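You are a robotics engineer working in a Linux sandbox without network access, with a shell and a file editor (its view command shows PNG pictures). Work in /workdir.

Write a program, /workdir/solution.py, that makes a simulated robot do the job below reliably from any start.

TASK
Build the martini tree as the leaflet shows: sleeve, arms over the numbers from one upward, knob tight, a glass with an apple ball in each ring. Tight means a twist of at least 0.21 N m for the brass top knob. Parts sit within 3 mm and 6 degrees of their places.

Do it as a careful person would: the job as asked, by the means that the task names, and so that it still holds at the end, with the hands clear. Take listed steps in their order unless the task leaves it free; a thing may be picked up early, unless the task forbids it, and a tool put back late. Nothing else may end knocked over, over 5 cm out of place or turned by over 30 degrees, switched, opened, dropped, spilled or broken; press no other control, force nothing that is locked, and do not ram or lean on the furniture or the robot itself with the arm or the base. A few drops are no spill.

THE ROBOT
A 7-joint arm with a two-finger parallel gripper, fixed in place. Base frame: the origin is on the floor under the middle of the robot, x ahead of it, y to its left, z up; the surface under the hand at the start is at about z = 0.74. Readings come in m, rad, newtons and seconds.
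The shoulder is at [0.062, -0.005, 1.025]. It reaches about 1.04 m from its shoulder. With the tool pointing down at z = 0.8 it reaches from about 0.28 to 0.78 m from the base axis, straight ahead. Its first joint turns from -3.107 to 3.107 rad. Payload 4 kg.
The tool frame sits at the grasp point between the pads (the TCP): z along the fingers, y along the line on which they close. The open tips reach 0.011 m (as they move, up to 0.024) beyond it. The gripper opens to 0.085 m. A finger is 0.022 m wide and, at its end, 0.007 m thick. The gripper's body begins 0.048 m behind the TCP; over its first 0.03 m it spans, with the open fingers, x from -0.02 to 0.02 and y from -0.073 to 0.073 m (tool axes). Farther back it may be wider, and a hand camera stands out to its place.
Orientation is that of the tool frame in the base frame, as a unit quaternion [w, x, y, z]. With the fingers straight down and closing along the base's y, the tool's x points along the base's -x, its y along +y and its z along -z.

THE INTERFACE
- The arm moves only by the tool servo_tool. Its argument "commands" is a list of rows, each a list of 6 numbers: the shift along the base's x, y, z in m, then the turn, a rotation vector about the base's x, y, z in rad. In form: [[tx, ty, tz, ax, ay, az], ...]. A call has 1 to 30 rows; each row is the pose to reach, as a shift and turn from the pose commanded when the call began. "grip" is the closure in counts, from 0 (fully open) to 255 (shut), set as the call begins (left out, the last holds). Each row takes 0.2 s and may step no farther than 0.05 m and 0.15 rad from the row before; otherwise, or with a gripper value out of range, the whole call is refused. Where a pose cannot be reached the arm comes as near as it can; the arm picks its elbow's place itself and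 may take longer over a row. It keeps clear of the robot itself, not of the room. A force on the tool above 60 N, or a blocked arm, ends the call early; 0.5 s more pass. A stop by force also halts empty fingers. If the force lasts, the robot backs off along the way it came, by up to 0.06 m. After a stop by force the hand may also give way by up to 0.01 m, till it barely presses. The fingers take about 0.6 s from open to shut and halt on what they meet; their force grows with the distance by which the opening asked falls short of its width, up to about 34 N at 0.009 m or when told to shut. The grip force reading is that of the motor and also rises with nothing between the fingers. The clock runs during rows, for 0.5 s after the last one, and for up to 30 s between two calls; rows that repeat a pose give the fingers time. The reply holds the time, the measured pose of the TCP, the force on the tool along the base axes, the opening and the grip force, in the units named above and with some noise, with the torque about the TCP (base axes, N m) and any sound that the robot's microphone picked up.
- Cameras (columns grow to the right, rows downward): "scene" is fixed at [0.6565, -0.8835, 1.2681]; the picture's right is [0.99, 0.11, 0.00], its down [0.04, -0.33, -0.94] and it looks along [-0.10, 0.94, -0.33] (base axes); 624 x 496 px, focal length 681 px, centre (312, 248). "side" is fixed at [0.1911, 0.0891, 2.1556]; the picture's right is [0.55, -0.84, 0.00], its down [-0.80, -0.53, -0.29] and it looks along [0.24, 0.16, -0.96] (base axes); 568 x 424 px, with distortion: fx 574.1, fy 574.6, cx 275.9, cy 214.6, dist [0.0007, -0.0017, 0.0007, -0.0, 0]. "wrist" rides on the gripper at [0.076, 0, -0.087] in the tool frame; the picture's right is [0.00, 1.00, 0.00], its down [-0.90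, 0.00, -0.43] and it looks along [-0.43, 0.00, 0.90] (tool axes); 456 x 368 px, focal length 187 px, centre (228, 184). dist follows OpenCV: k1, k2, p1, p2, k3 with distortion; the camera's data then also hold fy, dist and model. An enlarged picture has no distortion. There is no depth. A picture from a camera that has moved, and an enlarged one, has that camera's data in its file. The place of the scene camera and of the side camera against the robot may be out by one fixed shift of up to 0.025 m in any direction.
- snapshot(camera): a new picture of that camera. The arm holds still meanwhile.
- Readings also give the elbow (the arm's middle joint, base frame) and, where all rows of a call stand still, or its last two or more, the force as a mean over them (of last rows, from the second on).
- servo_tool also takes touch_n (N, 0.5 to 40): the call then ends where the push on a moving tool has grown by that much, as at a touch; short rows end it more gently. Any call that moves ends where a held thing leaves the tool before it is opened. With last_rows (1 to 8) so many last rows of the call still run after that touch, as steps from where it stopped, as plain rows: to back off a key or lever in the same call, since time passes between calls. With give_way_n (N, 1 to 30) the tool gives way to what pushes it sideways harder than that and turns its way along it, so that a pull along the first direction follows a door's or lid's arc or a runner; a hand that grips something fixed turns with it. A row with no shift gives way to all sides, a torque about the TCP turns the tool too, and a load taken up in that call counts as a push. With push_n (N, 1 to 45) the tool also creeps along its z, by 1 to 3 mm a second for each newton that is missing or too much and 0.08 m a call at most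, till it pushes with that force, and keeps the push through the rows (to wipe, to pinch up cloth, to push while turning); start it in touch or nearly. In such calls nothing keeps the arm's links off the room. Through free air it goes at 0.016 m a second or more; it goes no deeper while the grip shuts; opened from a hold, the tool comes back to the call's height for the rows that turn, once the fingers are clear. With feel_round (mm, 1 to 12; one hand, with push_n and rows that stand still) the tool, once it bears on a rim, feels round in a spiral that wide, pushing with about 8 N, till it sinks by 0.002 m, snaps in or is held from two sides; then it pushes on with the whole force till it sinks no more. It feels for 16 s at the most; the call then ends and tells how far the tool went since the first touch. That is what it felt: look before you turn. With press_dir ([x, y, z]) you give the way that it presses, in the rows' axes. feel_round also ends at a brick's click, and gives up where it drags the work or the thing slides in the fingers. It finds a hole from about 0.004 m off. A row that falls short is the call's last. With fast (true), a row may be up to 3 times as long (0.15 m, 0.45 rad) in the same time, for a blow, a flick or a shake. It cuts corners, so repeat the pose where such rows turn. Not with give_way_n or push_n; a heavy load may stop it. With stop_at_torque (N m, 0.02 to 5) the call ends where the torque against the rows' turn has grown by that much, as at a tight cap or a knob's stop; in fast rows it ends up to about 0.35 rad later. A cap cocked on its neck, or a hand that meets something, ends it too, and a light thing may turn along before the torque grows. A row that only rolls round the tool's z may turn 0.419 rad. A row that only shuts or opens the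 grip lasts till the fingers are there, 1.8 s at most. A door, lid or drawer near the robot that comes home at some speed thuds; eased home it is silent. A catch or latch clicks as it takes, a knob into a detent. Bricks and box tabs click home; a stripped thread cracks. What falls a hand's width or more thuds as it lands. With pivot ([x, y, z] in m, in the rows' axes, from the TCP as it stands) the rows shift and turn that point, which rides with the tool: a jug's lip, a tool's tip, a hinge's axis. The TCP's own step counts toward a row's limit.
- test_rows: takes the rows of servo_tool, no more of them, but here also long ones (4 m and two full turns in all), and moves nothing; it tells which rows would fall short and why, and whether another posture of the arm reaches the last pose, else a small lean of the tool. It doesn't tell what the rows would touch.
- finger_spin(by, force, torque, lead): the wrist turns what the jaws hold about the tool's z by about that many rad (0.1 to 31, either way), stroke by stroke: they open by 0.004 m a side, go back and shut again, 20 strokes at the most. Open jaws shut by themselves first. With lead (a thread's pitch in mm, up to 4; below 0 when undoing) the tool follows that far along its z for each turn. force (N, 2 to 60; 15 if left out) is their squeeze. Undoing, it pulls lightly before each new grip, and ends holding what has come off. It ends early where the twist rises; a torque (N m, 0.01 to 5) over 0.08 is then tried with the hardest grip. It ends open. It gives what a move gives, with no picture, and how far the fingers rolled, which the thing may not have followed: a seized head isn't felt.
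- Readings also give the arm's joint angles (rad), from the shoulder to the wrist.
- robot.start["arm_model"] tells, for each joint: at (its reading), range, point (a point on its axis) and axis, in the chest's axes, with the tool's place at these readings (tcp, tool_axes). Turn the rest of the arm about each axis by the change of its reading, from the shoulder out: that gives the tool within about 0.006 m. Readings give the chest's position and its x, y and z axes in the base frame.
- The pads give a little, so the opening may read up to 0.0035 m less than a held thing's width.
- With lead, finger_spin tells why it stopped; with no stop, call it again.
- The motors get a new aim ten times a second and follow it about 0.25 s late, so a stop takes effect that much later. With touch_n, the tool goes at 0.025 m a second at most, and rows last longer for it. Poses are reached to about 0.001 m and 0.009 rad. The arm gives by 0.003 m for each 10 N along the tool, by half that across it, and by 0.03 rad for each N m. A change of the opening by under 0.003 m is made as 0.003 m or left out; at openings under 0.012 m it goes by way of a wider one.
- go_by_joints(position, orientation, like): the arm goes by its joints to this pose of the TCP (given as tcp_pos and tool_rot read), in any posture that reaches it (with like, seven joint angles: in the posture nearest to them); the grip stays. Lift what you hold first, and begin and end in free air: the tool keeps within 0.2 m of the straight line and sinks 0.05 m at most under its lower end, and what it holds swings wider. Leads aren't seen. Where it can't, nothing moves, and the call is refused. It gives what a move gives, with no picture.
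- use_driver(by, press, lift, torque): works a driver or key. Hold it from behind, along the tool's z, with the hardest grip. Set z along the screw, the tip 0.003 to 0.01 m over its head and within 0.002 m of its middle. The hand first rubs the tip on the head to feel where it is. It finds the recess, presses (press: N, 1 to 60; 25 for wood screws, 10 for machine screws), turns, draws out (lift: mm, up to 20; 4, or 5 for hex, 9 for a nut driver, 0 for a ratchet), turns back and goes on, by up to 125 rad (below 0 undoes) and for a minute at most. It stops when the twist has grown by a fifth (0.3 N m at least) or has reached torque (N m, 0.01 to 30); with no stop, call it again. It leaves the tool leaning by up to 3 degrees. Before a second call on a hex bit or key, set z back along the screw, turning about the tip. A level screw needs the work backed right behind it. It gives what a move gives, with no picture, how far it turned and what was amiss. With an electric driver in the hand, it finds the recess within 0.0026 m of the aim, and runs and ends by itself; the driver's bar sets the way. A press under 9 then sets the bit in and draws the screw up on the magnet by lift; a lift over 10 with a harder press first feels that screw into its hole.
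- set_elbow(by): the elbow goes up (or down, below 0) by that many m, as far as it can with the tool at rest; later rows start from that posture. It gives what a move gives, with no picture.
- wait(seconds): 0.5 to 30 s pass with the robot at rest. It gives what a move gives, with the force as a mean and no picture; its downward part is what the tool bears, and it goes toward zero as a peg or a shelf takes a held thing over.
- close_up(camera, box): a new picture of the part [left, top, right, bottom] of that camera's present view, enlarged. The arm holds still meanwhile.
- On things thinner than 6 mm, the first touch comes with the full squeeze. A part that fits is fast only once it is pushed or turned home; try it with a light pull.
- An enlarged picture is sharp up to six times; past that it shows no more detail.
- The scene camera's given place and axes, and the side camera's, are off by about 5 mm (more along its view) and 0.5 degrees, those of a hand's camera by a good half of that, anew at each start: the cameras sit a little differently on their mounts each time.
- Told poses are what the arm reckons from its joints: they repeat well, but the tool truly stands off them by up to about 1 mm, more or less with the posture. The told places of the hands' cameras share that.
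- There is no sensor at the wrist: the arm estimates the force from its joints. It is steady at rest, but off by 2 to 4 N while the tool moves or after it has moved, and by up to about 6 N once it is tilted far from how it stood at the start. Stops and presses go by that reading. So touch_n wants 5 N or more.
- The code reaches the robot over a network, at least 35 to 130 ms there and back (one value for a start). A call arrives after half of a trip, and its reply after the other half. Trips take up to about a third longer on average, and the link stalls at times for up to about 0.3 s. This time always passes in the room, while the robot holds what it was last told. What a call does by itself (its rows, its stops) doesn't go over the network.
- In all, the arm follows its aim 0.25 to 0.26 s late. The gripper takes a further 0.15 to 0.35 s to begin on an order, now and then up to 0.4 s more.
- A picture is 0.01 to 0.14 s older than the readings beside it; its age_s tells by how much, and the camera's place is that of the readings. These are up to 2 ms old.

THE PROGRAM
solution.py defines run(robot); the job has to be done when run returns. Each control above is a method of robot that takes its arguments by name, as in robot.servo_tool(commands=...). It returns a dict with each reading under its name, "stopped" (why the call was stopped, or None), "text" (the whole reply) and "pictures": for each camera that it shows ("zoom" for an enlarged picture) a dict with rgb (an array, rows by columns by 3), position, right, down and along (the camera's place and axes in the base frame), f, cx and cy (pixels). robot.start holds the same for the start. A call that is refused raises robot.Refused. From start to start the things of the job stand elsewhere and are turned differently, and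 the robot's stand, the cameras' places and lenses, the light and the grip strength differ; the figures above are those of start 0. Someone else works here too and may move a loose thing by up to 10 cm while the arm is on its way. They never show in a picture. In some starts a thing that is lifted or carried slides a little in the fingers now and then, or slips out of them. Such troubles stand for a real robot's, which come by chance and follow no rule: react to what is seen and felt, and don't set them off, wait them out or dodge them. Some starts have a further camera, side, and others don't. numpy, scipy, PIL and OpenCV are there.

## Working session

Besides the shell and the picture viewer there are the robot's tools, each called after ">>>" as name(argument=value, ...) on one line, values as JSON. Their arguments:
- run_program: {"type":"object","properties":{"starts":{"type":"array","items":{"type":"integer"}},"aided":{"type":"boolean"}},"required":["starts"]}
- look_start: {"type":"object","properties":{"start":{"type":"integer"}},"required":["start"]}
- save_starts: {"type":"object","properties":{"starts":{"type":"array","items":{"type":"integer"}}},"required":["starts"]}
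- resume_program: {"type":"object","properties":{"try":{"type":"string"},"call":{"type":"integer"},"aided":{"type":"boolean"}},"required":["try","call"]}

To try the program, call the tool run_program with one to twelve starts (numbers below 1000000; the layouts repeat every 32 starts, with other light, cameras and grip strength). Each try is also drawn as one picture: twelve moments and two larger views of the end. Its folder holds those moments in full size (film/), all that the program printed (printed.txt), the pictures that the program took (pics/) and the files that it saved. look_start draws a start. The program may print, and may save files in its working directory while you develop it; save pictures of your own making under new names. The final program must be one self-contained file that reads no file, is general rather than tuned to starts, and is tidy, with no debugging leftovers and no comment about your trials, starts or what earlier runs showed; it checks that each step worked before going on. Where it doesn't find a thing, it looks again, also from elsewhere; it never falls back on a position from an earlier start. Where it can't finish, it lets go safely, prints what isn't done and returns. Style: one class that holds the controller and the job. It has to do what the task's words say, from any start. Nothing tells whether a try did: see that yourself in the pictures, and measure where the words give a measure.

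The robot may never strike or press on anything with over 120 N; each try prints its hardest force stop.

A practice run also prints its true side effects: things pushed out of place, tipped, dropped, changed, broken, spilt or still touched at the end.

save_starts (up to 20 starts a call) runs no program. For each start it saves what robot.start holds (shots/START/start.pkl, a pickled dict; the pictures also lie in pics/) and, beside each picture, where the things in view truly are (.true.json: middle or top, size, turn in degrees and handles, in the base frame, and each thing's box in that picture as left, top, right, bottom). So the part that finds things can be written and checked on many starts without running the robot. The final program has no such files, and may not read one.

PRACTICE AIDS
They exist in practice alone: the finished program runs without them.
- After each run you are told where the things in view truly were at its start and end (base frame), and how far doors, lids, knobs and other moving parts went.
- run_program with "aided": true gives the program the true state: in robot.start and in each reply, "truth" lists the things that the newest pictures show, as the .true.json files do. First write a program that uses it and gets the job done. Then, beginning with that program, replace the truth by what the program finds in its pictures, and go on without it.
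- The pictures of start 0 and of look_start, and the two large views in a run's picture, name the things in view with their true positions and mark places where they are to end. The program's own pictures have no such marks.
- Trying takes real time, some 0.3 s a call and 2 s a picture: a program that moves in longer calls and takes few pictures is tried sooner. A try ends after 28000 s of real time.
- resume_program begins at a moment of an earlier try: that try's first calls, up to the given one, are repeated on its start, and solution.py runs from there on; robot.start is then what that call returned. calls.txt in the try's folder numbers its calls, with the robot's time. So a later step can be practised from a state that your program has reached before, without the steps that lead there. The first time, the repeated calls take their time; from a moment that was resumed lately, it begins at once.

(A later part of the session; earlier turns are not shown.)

```bash
cd /workdir; wc -l dev/p*.py; cat dev/p1_head.py
```

```text
  404 dev/p1_head.py
  432 dev/p2_see.py
   65 dev/p3_grip.py
  200 dev/p4_move.py
  214 dev/p5_look.py
  159 dev/p6_plan.py
  326 dev/p7_job.py
 1800 total
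"""Builds the martini tree: sleeve, five arms, knob, five glasses and five apple balls.

Everything is found with the hand camera by fitting the parts' outlines to its pictures.  Grips and
routes are planned against what was seen, and every step is looked at before the next one begins.
Lengths are in metres, poses are 4 x 4 matrices in the base frame.
"""
from contextlib import suppress
from functools import lru_cache, partial
from itertools import combinations, islice, product
from types import SimpleNamespace as Record

import cv2
import numpy as np
from numpy.linalg import inv, norm
from scipy.ndimage import gaussian_filter1d
from scipy.optimize import linear_sum_assignment
from scipy.spatial import ConvexHull, cKDTree
from scipy.spatial.transform import Rotation

DEG = np.pi / 180
UP = np.array([0.0, 0.0, 1.0])

# The room and the kit.  A part's origin is the middle of its underside (a ball's is its centre).
TABLE, BOARD = 0.740, 0.008
DISC, SHOULDER, ROD_TOP, ROD_FLAT, BORE_FLAT = 0.0145, 0.2205, 0.237, 0.0069, 0.00723
SLEEVE, HUB, HUB_RADIUS = 0.070, 0.028, 0.014
RING_AT, RING_INNER, RING_OUTER, RING_TOP, BAR = 0.085, 0.0205, 0.0245, 0.008, 0.0045
RIM, RIM_RADIUS, GLASS_WAIST, BALL, BALL_SEAT = 0.085, 0.028, 0.073, 0.011, 0.0635
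PITCH_MM, TIGHT = 1.25, 0.21
ASKEW = 3.5 * DEG  # a glass that leans more is set into its ring again
CROWN = 0.125  # the tree needs this much room round its rod
KIT = {"arm": 5, "sleeve": 1, "glass": 5, "ball": 5, "knob": 1}
STEPS = [(kind, number) for kind in ("sleeve", "arm", "knob", "glass", "ball") for number in range(KIT[kind])]
SURE = {"base": 0.5, "arm": 0.62, "sleeve": 0.55, "glass": 0.46, "ball": 0.5, "knob": 0.55}  # least score of a fit
PROFILES = {  # (radius, height) of the turned shapes
    "base": [(0.0746, 0), (0.0745, DISC - 0.0005)],
    "sleeve": [(HUB_RADIUS, 0), (HUB_RADIUS, SLEEVE)],
    "arm": [(HUB_RADIUS, 0), (HUB_RADIUS, HUB)],
    "knob": [(0.012, 0), (0.012, 0.013), (0.015, 0.016), (0.015, 0.028), (0.007, 0.0335), (0, 0.035)],
    "glass": [(0.019, 0), (0.019, 0.002), (0.005, 0.005), (0.003, 0.009), (0.003, 0.045), (RIM_RADIUS, RIM)],
    "ball": [(BALL * np.cos(a), BALL * np.sin(a)) for a in np.linspace(-np.pi / 2, np.pi / 2, 9)],
}
DIGITS = (".###.. ####.. ..##.. ..##.. ..##.. ..##.. ..##.. ######", ".####. ##..## ....## ...##. ..##.. .##... ##.... ######",
          ".####. ##..## ....## ..###. ....## ....## ##..## .####.", "...##. ..###. ..###. .#.##. ##.##. ###### ...##. ...##.",
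          "###### ##.... ##.... #####. ....## ....## ##..## .####.")
MIDDLE = {"base": (0, 0, DISC), "sleeve": (0, 0, SLEEVE / 2), "arm": (0.0475, 0, 0.008),
          "knob": (0, 0, 0.018), "glass": (0, 0, 0.05), "ball": (0, 0, 0)}
# Ways to lie on level ground: roll and pitch in degrees, and the number of headings.
USUAL = {"arm": [(0, 0, 72)], "sleeve": [(0, 0, 1), (0, 90, 36)], "glass": [(0, 0, 1), (0, 84, 60)], "ball": [(0, 0, 1)],
         "knob": [(0, 0, 1), (0, 90, 20), (0, 77, 20), (0, 110, 20), (0, 138, 16)]}
UNUSUAL = {"arm": [(0, 11, 60), (0, -12, 60), (17, 0, 60), (-17, 0, 60), (180, -11, 60), (90, -7, 60), (-90, -7, 60)],
           "sleeve": [(0, 82, 36), (0, 12, 12)], "glass": [(0, 180, 1), (0, 77, 60), (0, 91, 60), (0, 12, 12)],
           "knob": [(0, 124, 18), (0, 160, 10), (0, 180, 1), (0, 20, 8)]}
PARKED = {"arm": [(0, 0, 18), (90, -7, 8), (-90, -7, 8), (180, -11, 8)], "sleeve": [(0, 0, 1), (0, 180, 1), (0, 90, 12)],
          "glass": [(0, 0, 1), (0, 84, 12)], "ball": [(0, 0, 1)], "knob": [(0, 0, 1), (0, 90, 12)]}


class Mishap(Exception):
    """A step did not go as planned; it is worth another try."""


class NoWay(Mishap):
    """The arm cannot get to a pose; another pose may do."""


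# ---------------------------------------------------------------------------------------- geometry

def pose(origin=(0, 0, 0), axes=None):
    result = np.zeros(np.shape(origin)[:-1] + (4, 4)) + np.eye(4)
    result[..., :3, 3] = origin
    if axes is not None:
        result[..., :3, :3] = axes
    return result


def turn(axis, angle):
    """Pose or poses turned about the axis "x", "y" or "z"."""
    i, j = {"x": (1, 2), "y": (2, 0), "z": (0, 1)}[axis]
    result = np.zeros(np.shape(angle) + (4, 4)) + np.eye(4)
    result[..., i, i] = result[..., j, j] = np.cos(angle)
    result[..., j, i] = np.sin(angle)
    result[..., i, j] = -np.sin(angle)
    return result


def shifted(start, shift=(0, 0, 0), twist=(0, 0, 0), about=None):
    """The pose after a shift and a turn about a point (its origin unless given), in base axes."""
    about = start[:3, 3] if about is None else about
    return pose(about + shift, cv2.Rodrigues(np.array(twist, float))[0]) @ pose(-about) @ start


def difference(start, end):
    """Shift and rotation vector that lead from one pose to the other."""
    return np.r_[end[:3, 3] - start[:3, 3], Rotation.from_matrix(end[:3, :3] @ start[:3, :3].T).as_rotvec()]


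def carry(frame, points):
    return np.asarray(points) @ frame[:3, :3].T + frame[:3, 3]


def unit(vectors):
    return vectors / (norm(vectors, axis=-1, keepdims=True) + 1e-12)


def heading(angle):
    return np.stack([np.cos(angle), np.sin(angle), np.zeros_like(angle)], -1)


# ------------------------------------------------------------------------------------------ shapes

def circle(radius, height, x=0.0, gap=0.0):
    """Points and tangents, side by side, round a level circle."""
    angles = np.linspace(gap, 2 * np.pi - gap, int(np.clip(radius * 3500, 16, 120)), endpoint=False)
    return np.c_[radius * heading(angles) + (x, 0, height), heading(angles + np.pi / 2)]


def line(start, end, step=0.0018):
    start, end = np.array(start, float), np.array(end, float)
    count = int(np.clip(norm(end - start) / step, 2, 40))
    share = (np.arange(count)[:, None] + 0.75) / (count + 0.5)
    return np.c_[start + share * (end - start), np.tile(unit(end - start), (count, 1))]


def corners(flat, height):
    """Corners of the pentagon that has a flat towards x."""
    return heading((36 + 72 * np.arange(5)) * DEG) * flat / np.cos(36 * DEG) + height * UP


def pentagon(flat, height):
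    points = corners(flat, height)
    return np.vstack([line(points[i - 1], points[i], 0.0012) for i in range(5)])


def flanks(profile, eye):
    """The lines along which the eye grazes a turned shape."""
    lines = [np.zeros((0, 6))]
    for (r0, z0), (r1, z1) in zip(profile, profile[1:]):
        cosine = (r0 + (r1 - r0) / (z1 - z0) * (eye[2] - z0)) / (norm(eye[:2]) + 1e-9)
        if abs(cosine) < 0.95 and z1 - z0 > 0.0025:
            for side in (-1, 1):
                out = heading(np.arctan2(eye[1], eye[0]) + side * np.arccos(cosine))
                lines.append(line(r0 * out + z0 * UP, r1 * out + z1 * UP))
    return np.vstack(lines)


def solid(kind, points, skin=0.0002):
    """Whether points in a part's frame lie in it, deeper than the skin."""
    x, y, z = np.moveaxis(points, -1, 0)
    radii, heights = np.transpose(PROFILES[kind])
    radius = np.hypot(x, y)
    across = radius * np.cos((np.arctan2(y, x) + 36 * DEG) % (72 * DEG) - 36 * DEG)
    inside = (radius < np.interp(z, heights, radii) - skin) & (z > heights[0] + skin) & (z < heights[-1] - skin)
    if kind in ("sleeve", "arm") and skin < 0.001:
        inside &= across > BORE_FLAT + skin / 4
    if kind == "arm":
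        ring = np.hypot(x - RING_AT, y)
        flat = (abs(y) < BAR - skin) & (x > 0.012) & (x < RING_AT - RING_INNER - skin)
        flat |= (ring > RING_INNER + skin) & (ring < RING_OUTER - skin)
        inside |= flat & (z > skin) & (z < RING_TOP - skin)
    if kind == "base":
        inside |= (z > 0) & np.where(z < SHOULDER - skin, across < ROD_FLAT - skin,
                                     (radius < 0.004 - skin) & (z < ROD_TOP - 0.001))
    return inside


def outline(kind, eye):
    """Points and tangents on the edges of a part that an eye at this place in its frame sees."""
    profile = PROFILES[kind]
    if kind == "ball":
        facing = Rotation.align_vectors(eye, UP)[0].as_matrix()
        rim = circle(BALL * np.sqrt(1 - (BALL / norm(eye)) ** 2), BALL ** 2 / norm(eye))
        return np.c_[rim[:, :3] @ facing.T, rim[:, 3:] @ facing.T]
    if kind == "glass":
        edges = [circle(0.019, 0.001), flanks(profile[3:5], eye)]
        unhidden = [circle(RIM_RADIUS, RIM), circle(0.0264, RIM)[::2], flanks(profile[4:], eye)]
        if eye[2] - 0.047 > 0.9 * norm(eye[:2]):  # the bottom of the bowl shows
            unhidden += [circle(0.0041, 0.0466), circle(0.0022, 0.0467)]
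    else:
        edges, unhidden = [flanks(profile, eye)] + [circle(*corner) for corner in profile[:4]], []
    if kind in ("sleeve", "arm"):
        edges += [pentagon(BORE_FLAT, height) for _, height in profile]
    if kind == "knob":
        edges.append(circle(0.0043, 0))
    if kind == "arm":
        for height in (0, RING_TOP):
            edges += [circle(radius, height, RING_AT, 0.3)[::2] for radius in (RING_INNER, RING_OUTER)]
            edges += [line((0.015, y, height), (0.06, y, height)) for y in (-BAR, BAR)]
    if kind == "base":
        edges += [pentagon(ROD_FLAT, SHOULDER), circle(0.003, ROD_TOP)]
        edges += [line(top - 0.06 * UP, top, 0.003) for top in corners(ROD_FLAT, SHOULDER)]
        for angle in 72 * DEG * np.arange(5):
            marks = carry(turn("z", angle), [(x, y, DISC) for y in (-0.00095, 0.00095) for x in (0.0193, 0.0407)])
            edges += [line(*marks[:2]), line(*marks[2:])]
    edges = np.vstack(edges)
    steps = np.r_[np.linspace(0.0006, 0.03, 24), np.linspace(0.036, 0.24 if kind == "base" else 0.09, 18)]
    rays = edges[:, None, :3] + steps[:, None] * unit(eye - edges[:, :3])[:, None]
    return np.vstack([edges[~solid(kind, rays).any(1)]] + unhidden)


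@lru_cache(maxsize=None)
def sketch(kind, x, y, z):
    """A fixed number of outline points for an eye in the rounded direction x, y, z."""
    edges = outline(kind, 0.45 * unit(np.array([x, y, z + 0.01])) + MIDDLE[kind])
    return edges[np.linspace(0, len(edges) - 1, 64).astype(int)]


@lru_cache(maxsize=None)
def cloud(kind):
    """Points on the surface of a part, for the planning of moves."""
    profile = np.array(PROFILES[kind])
    if kind == "base":
        profile = np.r_[profile, [(0.0085, DISC), (0.0085, SHOULDER), (0.004, SHOULDER), (0.004, ROD_TOP)]]
    if kind in ("sleeve", "arm"):
        profile = np.r_[profile, [(0.008, profile[-1, 1])]]
    length = np.r_[0, np.cumsum(norm(np.diff(profile, axis=0), axis=1))]
    along = np.union1d(length, np.arange(0, length[-1], 0.004))
    rings = zip(*(np.interp(along, length, column) for column in profile.T))
    points = [circle(radius, height)[::1 if radius > 0.04 else 2, :3] for radius, height in rings]
    if kind == "arm":
        for height in (0, RING_TOP):
            points.append(circle(RING_OUTER, height, RING_AT)[::2, :3])
            points += [line((0.012, y, height), (0.062, y, height), 0.003)[:, :3] for y in (-BAR, BAR)]
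    return np.vstack(points)


def middle(thing):
    return carry(thing.pose, MIDDLE[thing.kind])


def surface(thing):
    return carry(thing.pose, cloud(thing.kind))


@lru_cache(maxsize=8)
def search_tree(poses, kinds, fixtures):
    """A search tree over the surfaces of parts and further points; poses and points come as bytes."""
    parts = [carry(frame, cloud(kind)) for frame, kind in zip(np.frombuffer(poses).reshape(-1, 4, 4), kinds)]
    return cKDTree(np.vstack(parts + [np.frombuffer(fixtures).reshape(-1, 3), SHOULDER_AT]), balanced_tree=False)


def overlap(first, second):
    """Whether two things, as they were seen, reach too far into each other to be both there."""
    return norm(middle(first) - middle(second)) < 0.15 and any(
        solid(one.kind, carry(inv(one.pose), np.vstack([surface(other), middle(other)])), 0.003).any()
        for one, other in ((first, second), (second, first)))


# -------------------------------------------------------------------------------- the hand and arm

OPEN = 0.085
FOREARM = 0.075  # the room that the forearm needs round its middle line
POINT_DOWN = turn("y", np.pi)
SHOULDER_AT, LINKS = np.array([0.06, 0.0, 1.025]), (0.4208, 0.3144, 0.3095)
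JOINT_LIMITS = np.array([3.054, 2.199, 3.054, 2.53, 3.054, 2.042, 3.054])
SWIVELS = np.array([0, -15, 15, -30, 30, -50, 50] * 2) * DEG


def fingertip(opening):
    """How far the fingers reach beyond the TCP."""
    return np.sqrt(0.0571 ** 2 - (opening / 2 - 0.0055) ** 2) - 0.0326


def hand_blocks(opening):
    """The hand as rows of x0, x1, y0, y1, z0, z1 and corner radius, in the tool frame with y mirrored."""
    y, tip = opening / 2, fingertip(opening)
    return np.array([
        (-0.011, 0.011, y, y + 0.008, tip - 0.038, tip, 0),                    # pad
        (-0.009, 0.009, y, y + 0.014, tip - 0.040, tip - 0.012, 0),            # back of the finger
        (-0.0195, 0.0195, y + 0.001, y + 0.016, tip - 0.058, tip - 0.040, 0),  # inner knuckle
        (-0.015, 0.015, y + 0.012, y + 0.033, tip - 0.060, tip - 0.038, 0),    # outer knuckle
        (-0.02, 0.02, -0.01, min(y + 0.047, 0.075), -0.100, -0.048, 0),        # palm and links
        (-0.0375, 0.0375, -0.0375, 0.0375, -0.250, -0.088, 0.0375),            # housing
        (-0.048, 0.048, -0.048, 0.048, -0.360, -0.250, 0.048),                 # wrist
        (-0.053, -0.029, -0.016, 0.016, -0.123, -0.085, 0),                    # connector box
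        (0.060, 0.096, -0.016, 0.016, -0.122, -0.089, 0),                      # camera
        (0.030, 0.070, -0.010, 0.010, -0.140, -0.108, 0),                      # its bracket
        (0.030, 0.075, -0.047, 0.047, -0.170, -0.142, 0),                      # the arm's sensor head
    ])


def hand_corners(opening):
    """The corners of the hand's blocks, with a fourth column of ones."""
    return np.array([(x, side * block[3], z, 1) for block in hand_blocks(opening)
                     for x, z, side in product(block[0:2], block[4:6], (-1, 1))])


def pad_edges(opening):
    """The edges of the two pads that the hand camera sees against the background."""
    tip, edges = fingertip(opening), []
    for side in (-1, 1):
        y = side * (opening / 2 + 0.00012)
        edges += [line((-0.011, y, tip - 0.034), (-0.011, y, tip - 0.008), 0.0007),
                  line((-0.005, y, tip), (0.005, y, tip), 0.0005),
                  line((0.0087, y + side * 0.002, tip), (0.0087, y + side * 0.005, tip), 0.0003)]
    return np.vstack(edges)


def hand_distance(points, opening):
    """Distance to the hand of points given in the tool frame."""
    blocks = hand_blocks(opening)
    low, high, rounding = blocks[:, 0:6:2], blocks[:, 1:6:2], blocks[:, 6]
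    mirrored = np.c_[points[:, 0], abs(points[:, 1]), points[:, 2]][:, None]
    x, y, z = np.moveaxis(np.maximum(low - mirrored, mirrored - high), -1, 0)
    across = np.hypot(np.maximum(x + rounding, 0), np.maximum(y + rounding, 0)) - rounding
    return np.hypot(np.maximum(across, 0), np.maximum(z, 0)).min(1)


def behind_hand(eye, points, opening, margin):
    """Whether the fingers or the palm hide these points from the eye; all in the tool frame."""
    blocks = hand_blocks(opening)[:5]
    low, high = blocks[:, 0:6:2] - margin, blocks[:, 1:6:2] + margin
    hidden, rays = np.zeros(len(points), bool), points - eye
    near = rays[:, 0] * (0.03 - eye[2]) < rays[:, 2] * (0.015 + margin - eye[0])
    for mirror in ((1, 1, 1), (1, -1, 1)):
        first, second = ((side - eye * mirror) / (rays[near, None] * mirror + 1e-9) for side in (low, high))
        enters, leaves = np.minimum(first, second).max(2), np.maximum(first, second).min(2)
        hidden[near] |= ((enters < leaves) & (enters < 1) & (leaves > 0)).any(1)
    return hidden


def forward(joints):
    """Elbow, wrist centre and tool pose for joint angles."""
    q = np.moveaxis(np.asarray(joints), -1, 0)
    elbow = pose(SHOULDER_AT) @ turn("z", q[0]) @ turn("y", q[1]) @ pose(LINKS[0] * UP)
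    wrist = elbow @ turn("z", -q[2]) @ turn("y", q[3]) @ pose(LINKS[1] * UP)
    tool = wrist @ turn("z", -q[4]) @ turn("y", q[5]) @ turn("z", np.pi - q[6]) @ pose(LINKS[2] * UP)
    return elbow[..., :3, 3], wrist[..., :3, 3], tool


def inverse(tools):
    """Joint angles for tool poses: one set for each swivel of the elbow and each flip of the wrist."""
    tools = np.asarray(tools)[..., None, :, :]
    upper, lower, hand = LINKS
    wrist = tools[..., :3, 3] - hand * tools[..., :3, 2] - SHOULDER_AT
    span, out = np.clip(norm(wrist, axis=-1, keepdims=True), 0.15, upper + lower - 1e-5), unit(wrist)
    up = unit(UP - out * out[..., 2:])
    along = (span ** 2 + upper ** 2 - lower ** 2) / (2 * span)
    bulge = np.cos(SWIVELS)[:, None] * up + np.sin(SWIVELS)[:, None] * np.cross(out, up)
    elbow = along * out + np.sqrt(upper ** 2 - along ** 2) * bulge
    q1, q2 = np.arctan2(elbow[..., 1], elbow[..., 0]), np.arccos(np.clip(elbow[..., 2] / upper, -1, 1))
    axes = turn("z", q1) @ turn("y", q2)
    forearm = np.einsum("...ji,...j->...i", axes[..., :3, :3], unit(span * out - elbow))
    q3, q4 = -np.arctan2(forearm[..., 1], forearm[..., 0]), np.arccos(np.clip(forearm[..., 2], -1, 1))
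    rest = np.swapaxes(axes @ turn("z", -q3) @ turn("y", q4), -1, -2) @ tools @ turn("z", np.pi)
    flip = np.repeat([1, -1], len(SWIVELS) // 2)
    q5 = -np.arctan2(flip * rest[..., 1, 2], flip * rest[..., 0, 2])
    q7 = -np.arctan2(flip * rest[..., 2, 1], -flip * rest[..., 2, 0])
    return np.stack([q1, q2, q3, q4, q5, flip * np.arccos(np.clip(rest[..., 2, 2], -1, 1)), q7], -1)


def mast_distance(joints):
    """How far the middle line of the arm keeps from the robot's own mast and the head on it."""
    elbow, wrist, tool = forward(joints)
    points = np.concatenate([np.linspace(SHOULDER_AT, elbow, 4), np.linspace(elbow, wrist, 4)[1:],
                             np.linspace(wrist, tool[..., :3, 3], 4)[1:]])
    mast = norm(points[..., :2] - (-0.06, 0.18), axis=-1) - 0.03
    head = norm(np.maximum(abs(points - (-0.04, 0.18, 1.515)) - (0.11, 0.10, 0.045), 0), axis=-1)
    return np.minimum(mast, head).min(0)


def postures(paths, current):
    """For each path of tool poses: the best joint angles along it and their cost (inf: out of reach)."""
    q = inverse(paths)
    room = JOINT_LIMITS - abs(q)
    room[..., 1] = np.minimum(room[..., 1], q[..., 1] + 0.05)
    room[..., 2] = 2.0 - abs(q[..., 2])
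    room[..., 3] = np.minimum(room[..., 3], q[..., 3] - 0.1)
    room[..., 5] = np.minimum(room[..., 5], abs(q[..., 5]) - 0.1)
    room = room.min(1)
    cost = 0.6 * abs(SWIVELS) + 3 * np.maximum(0.45 - room, 0).sum(-1) + 0.06 * abs(q[:, 0] - current).sum(-1)
    cost += 0.4 * (q[:, 0, :, 5] < 0) + 0.3 * abs(q[:, 0, :, 2])
    from_mast = mast_distance(q).min(1)
    cost += 30 * np.maximum(0.11 - from_mast, 0)
    cost[(room.min(-1) < 0.12) | (from_mast < 0.065) | (abs(np.diff(q, axis=1)) > 1.2).any((1, 3))] = np.inf
    best, index = cost.argmin(1), np.arange(len(q))
    return q[index, :, best], cost[index, best]


# ---------------------------------------------------------------------------------------- pictures

MARGIN = 100  # blank pixels round the edge planes


def project(view, points):
    """Column and row of points in a view."""
    local = (points - view.camera[:3, 3]) @ view.camera[:3, :3]
    return view.focal * local[..., :2] / np.maximum(local[..., 2:], 1e-3) + view.centre


def in_sight(view, points, border=3, margin=0.001):
    """Whether points are in the picture and not behind the hand."""
    pixels = project(view, points)
    seen = ((pixels > border) & (pixels < np.array(view.image.shape[1::-1]) - 1 - border)).all(1)
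    local = inv(view.tool)
    seen[seen] = ~behind_hand(carry(local, view.camera[:3, 3]), carry(local, points[seen]), view.opening, margin)
    return seen


def sample(image, pixels):
    """Interpolated values of an image at an array of columns and rows."""
    flat = pixels.reshape(len(pixels), -1, 2).astype(np.float32)
    values = cv2.remap(image, flat[..., 0], flat[..., 1], cv2.INTER_LINEAR, borderMode=cv2.BORDER_REPLICATE)
    return values.reshape(pixels.shape[:-1] + image.shape[2:])
```

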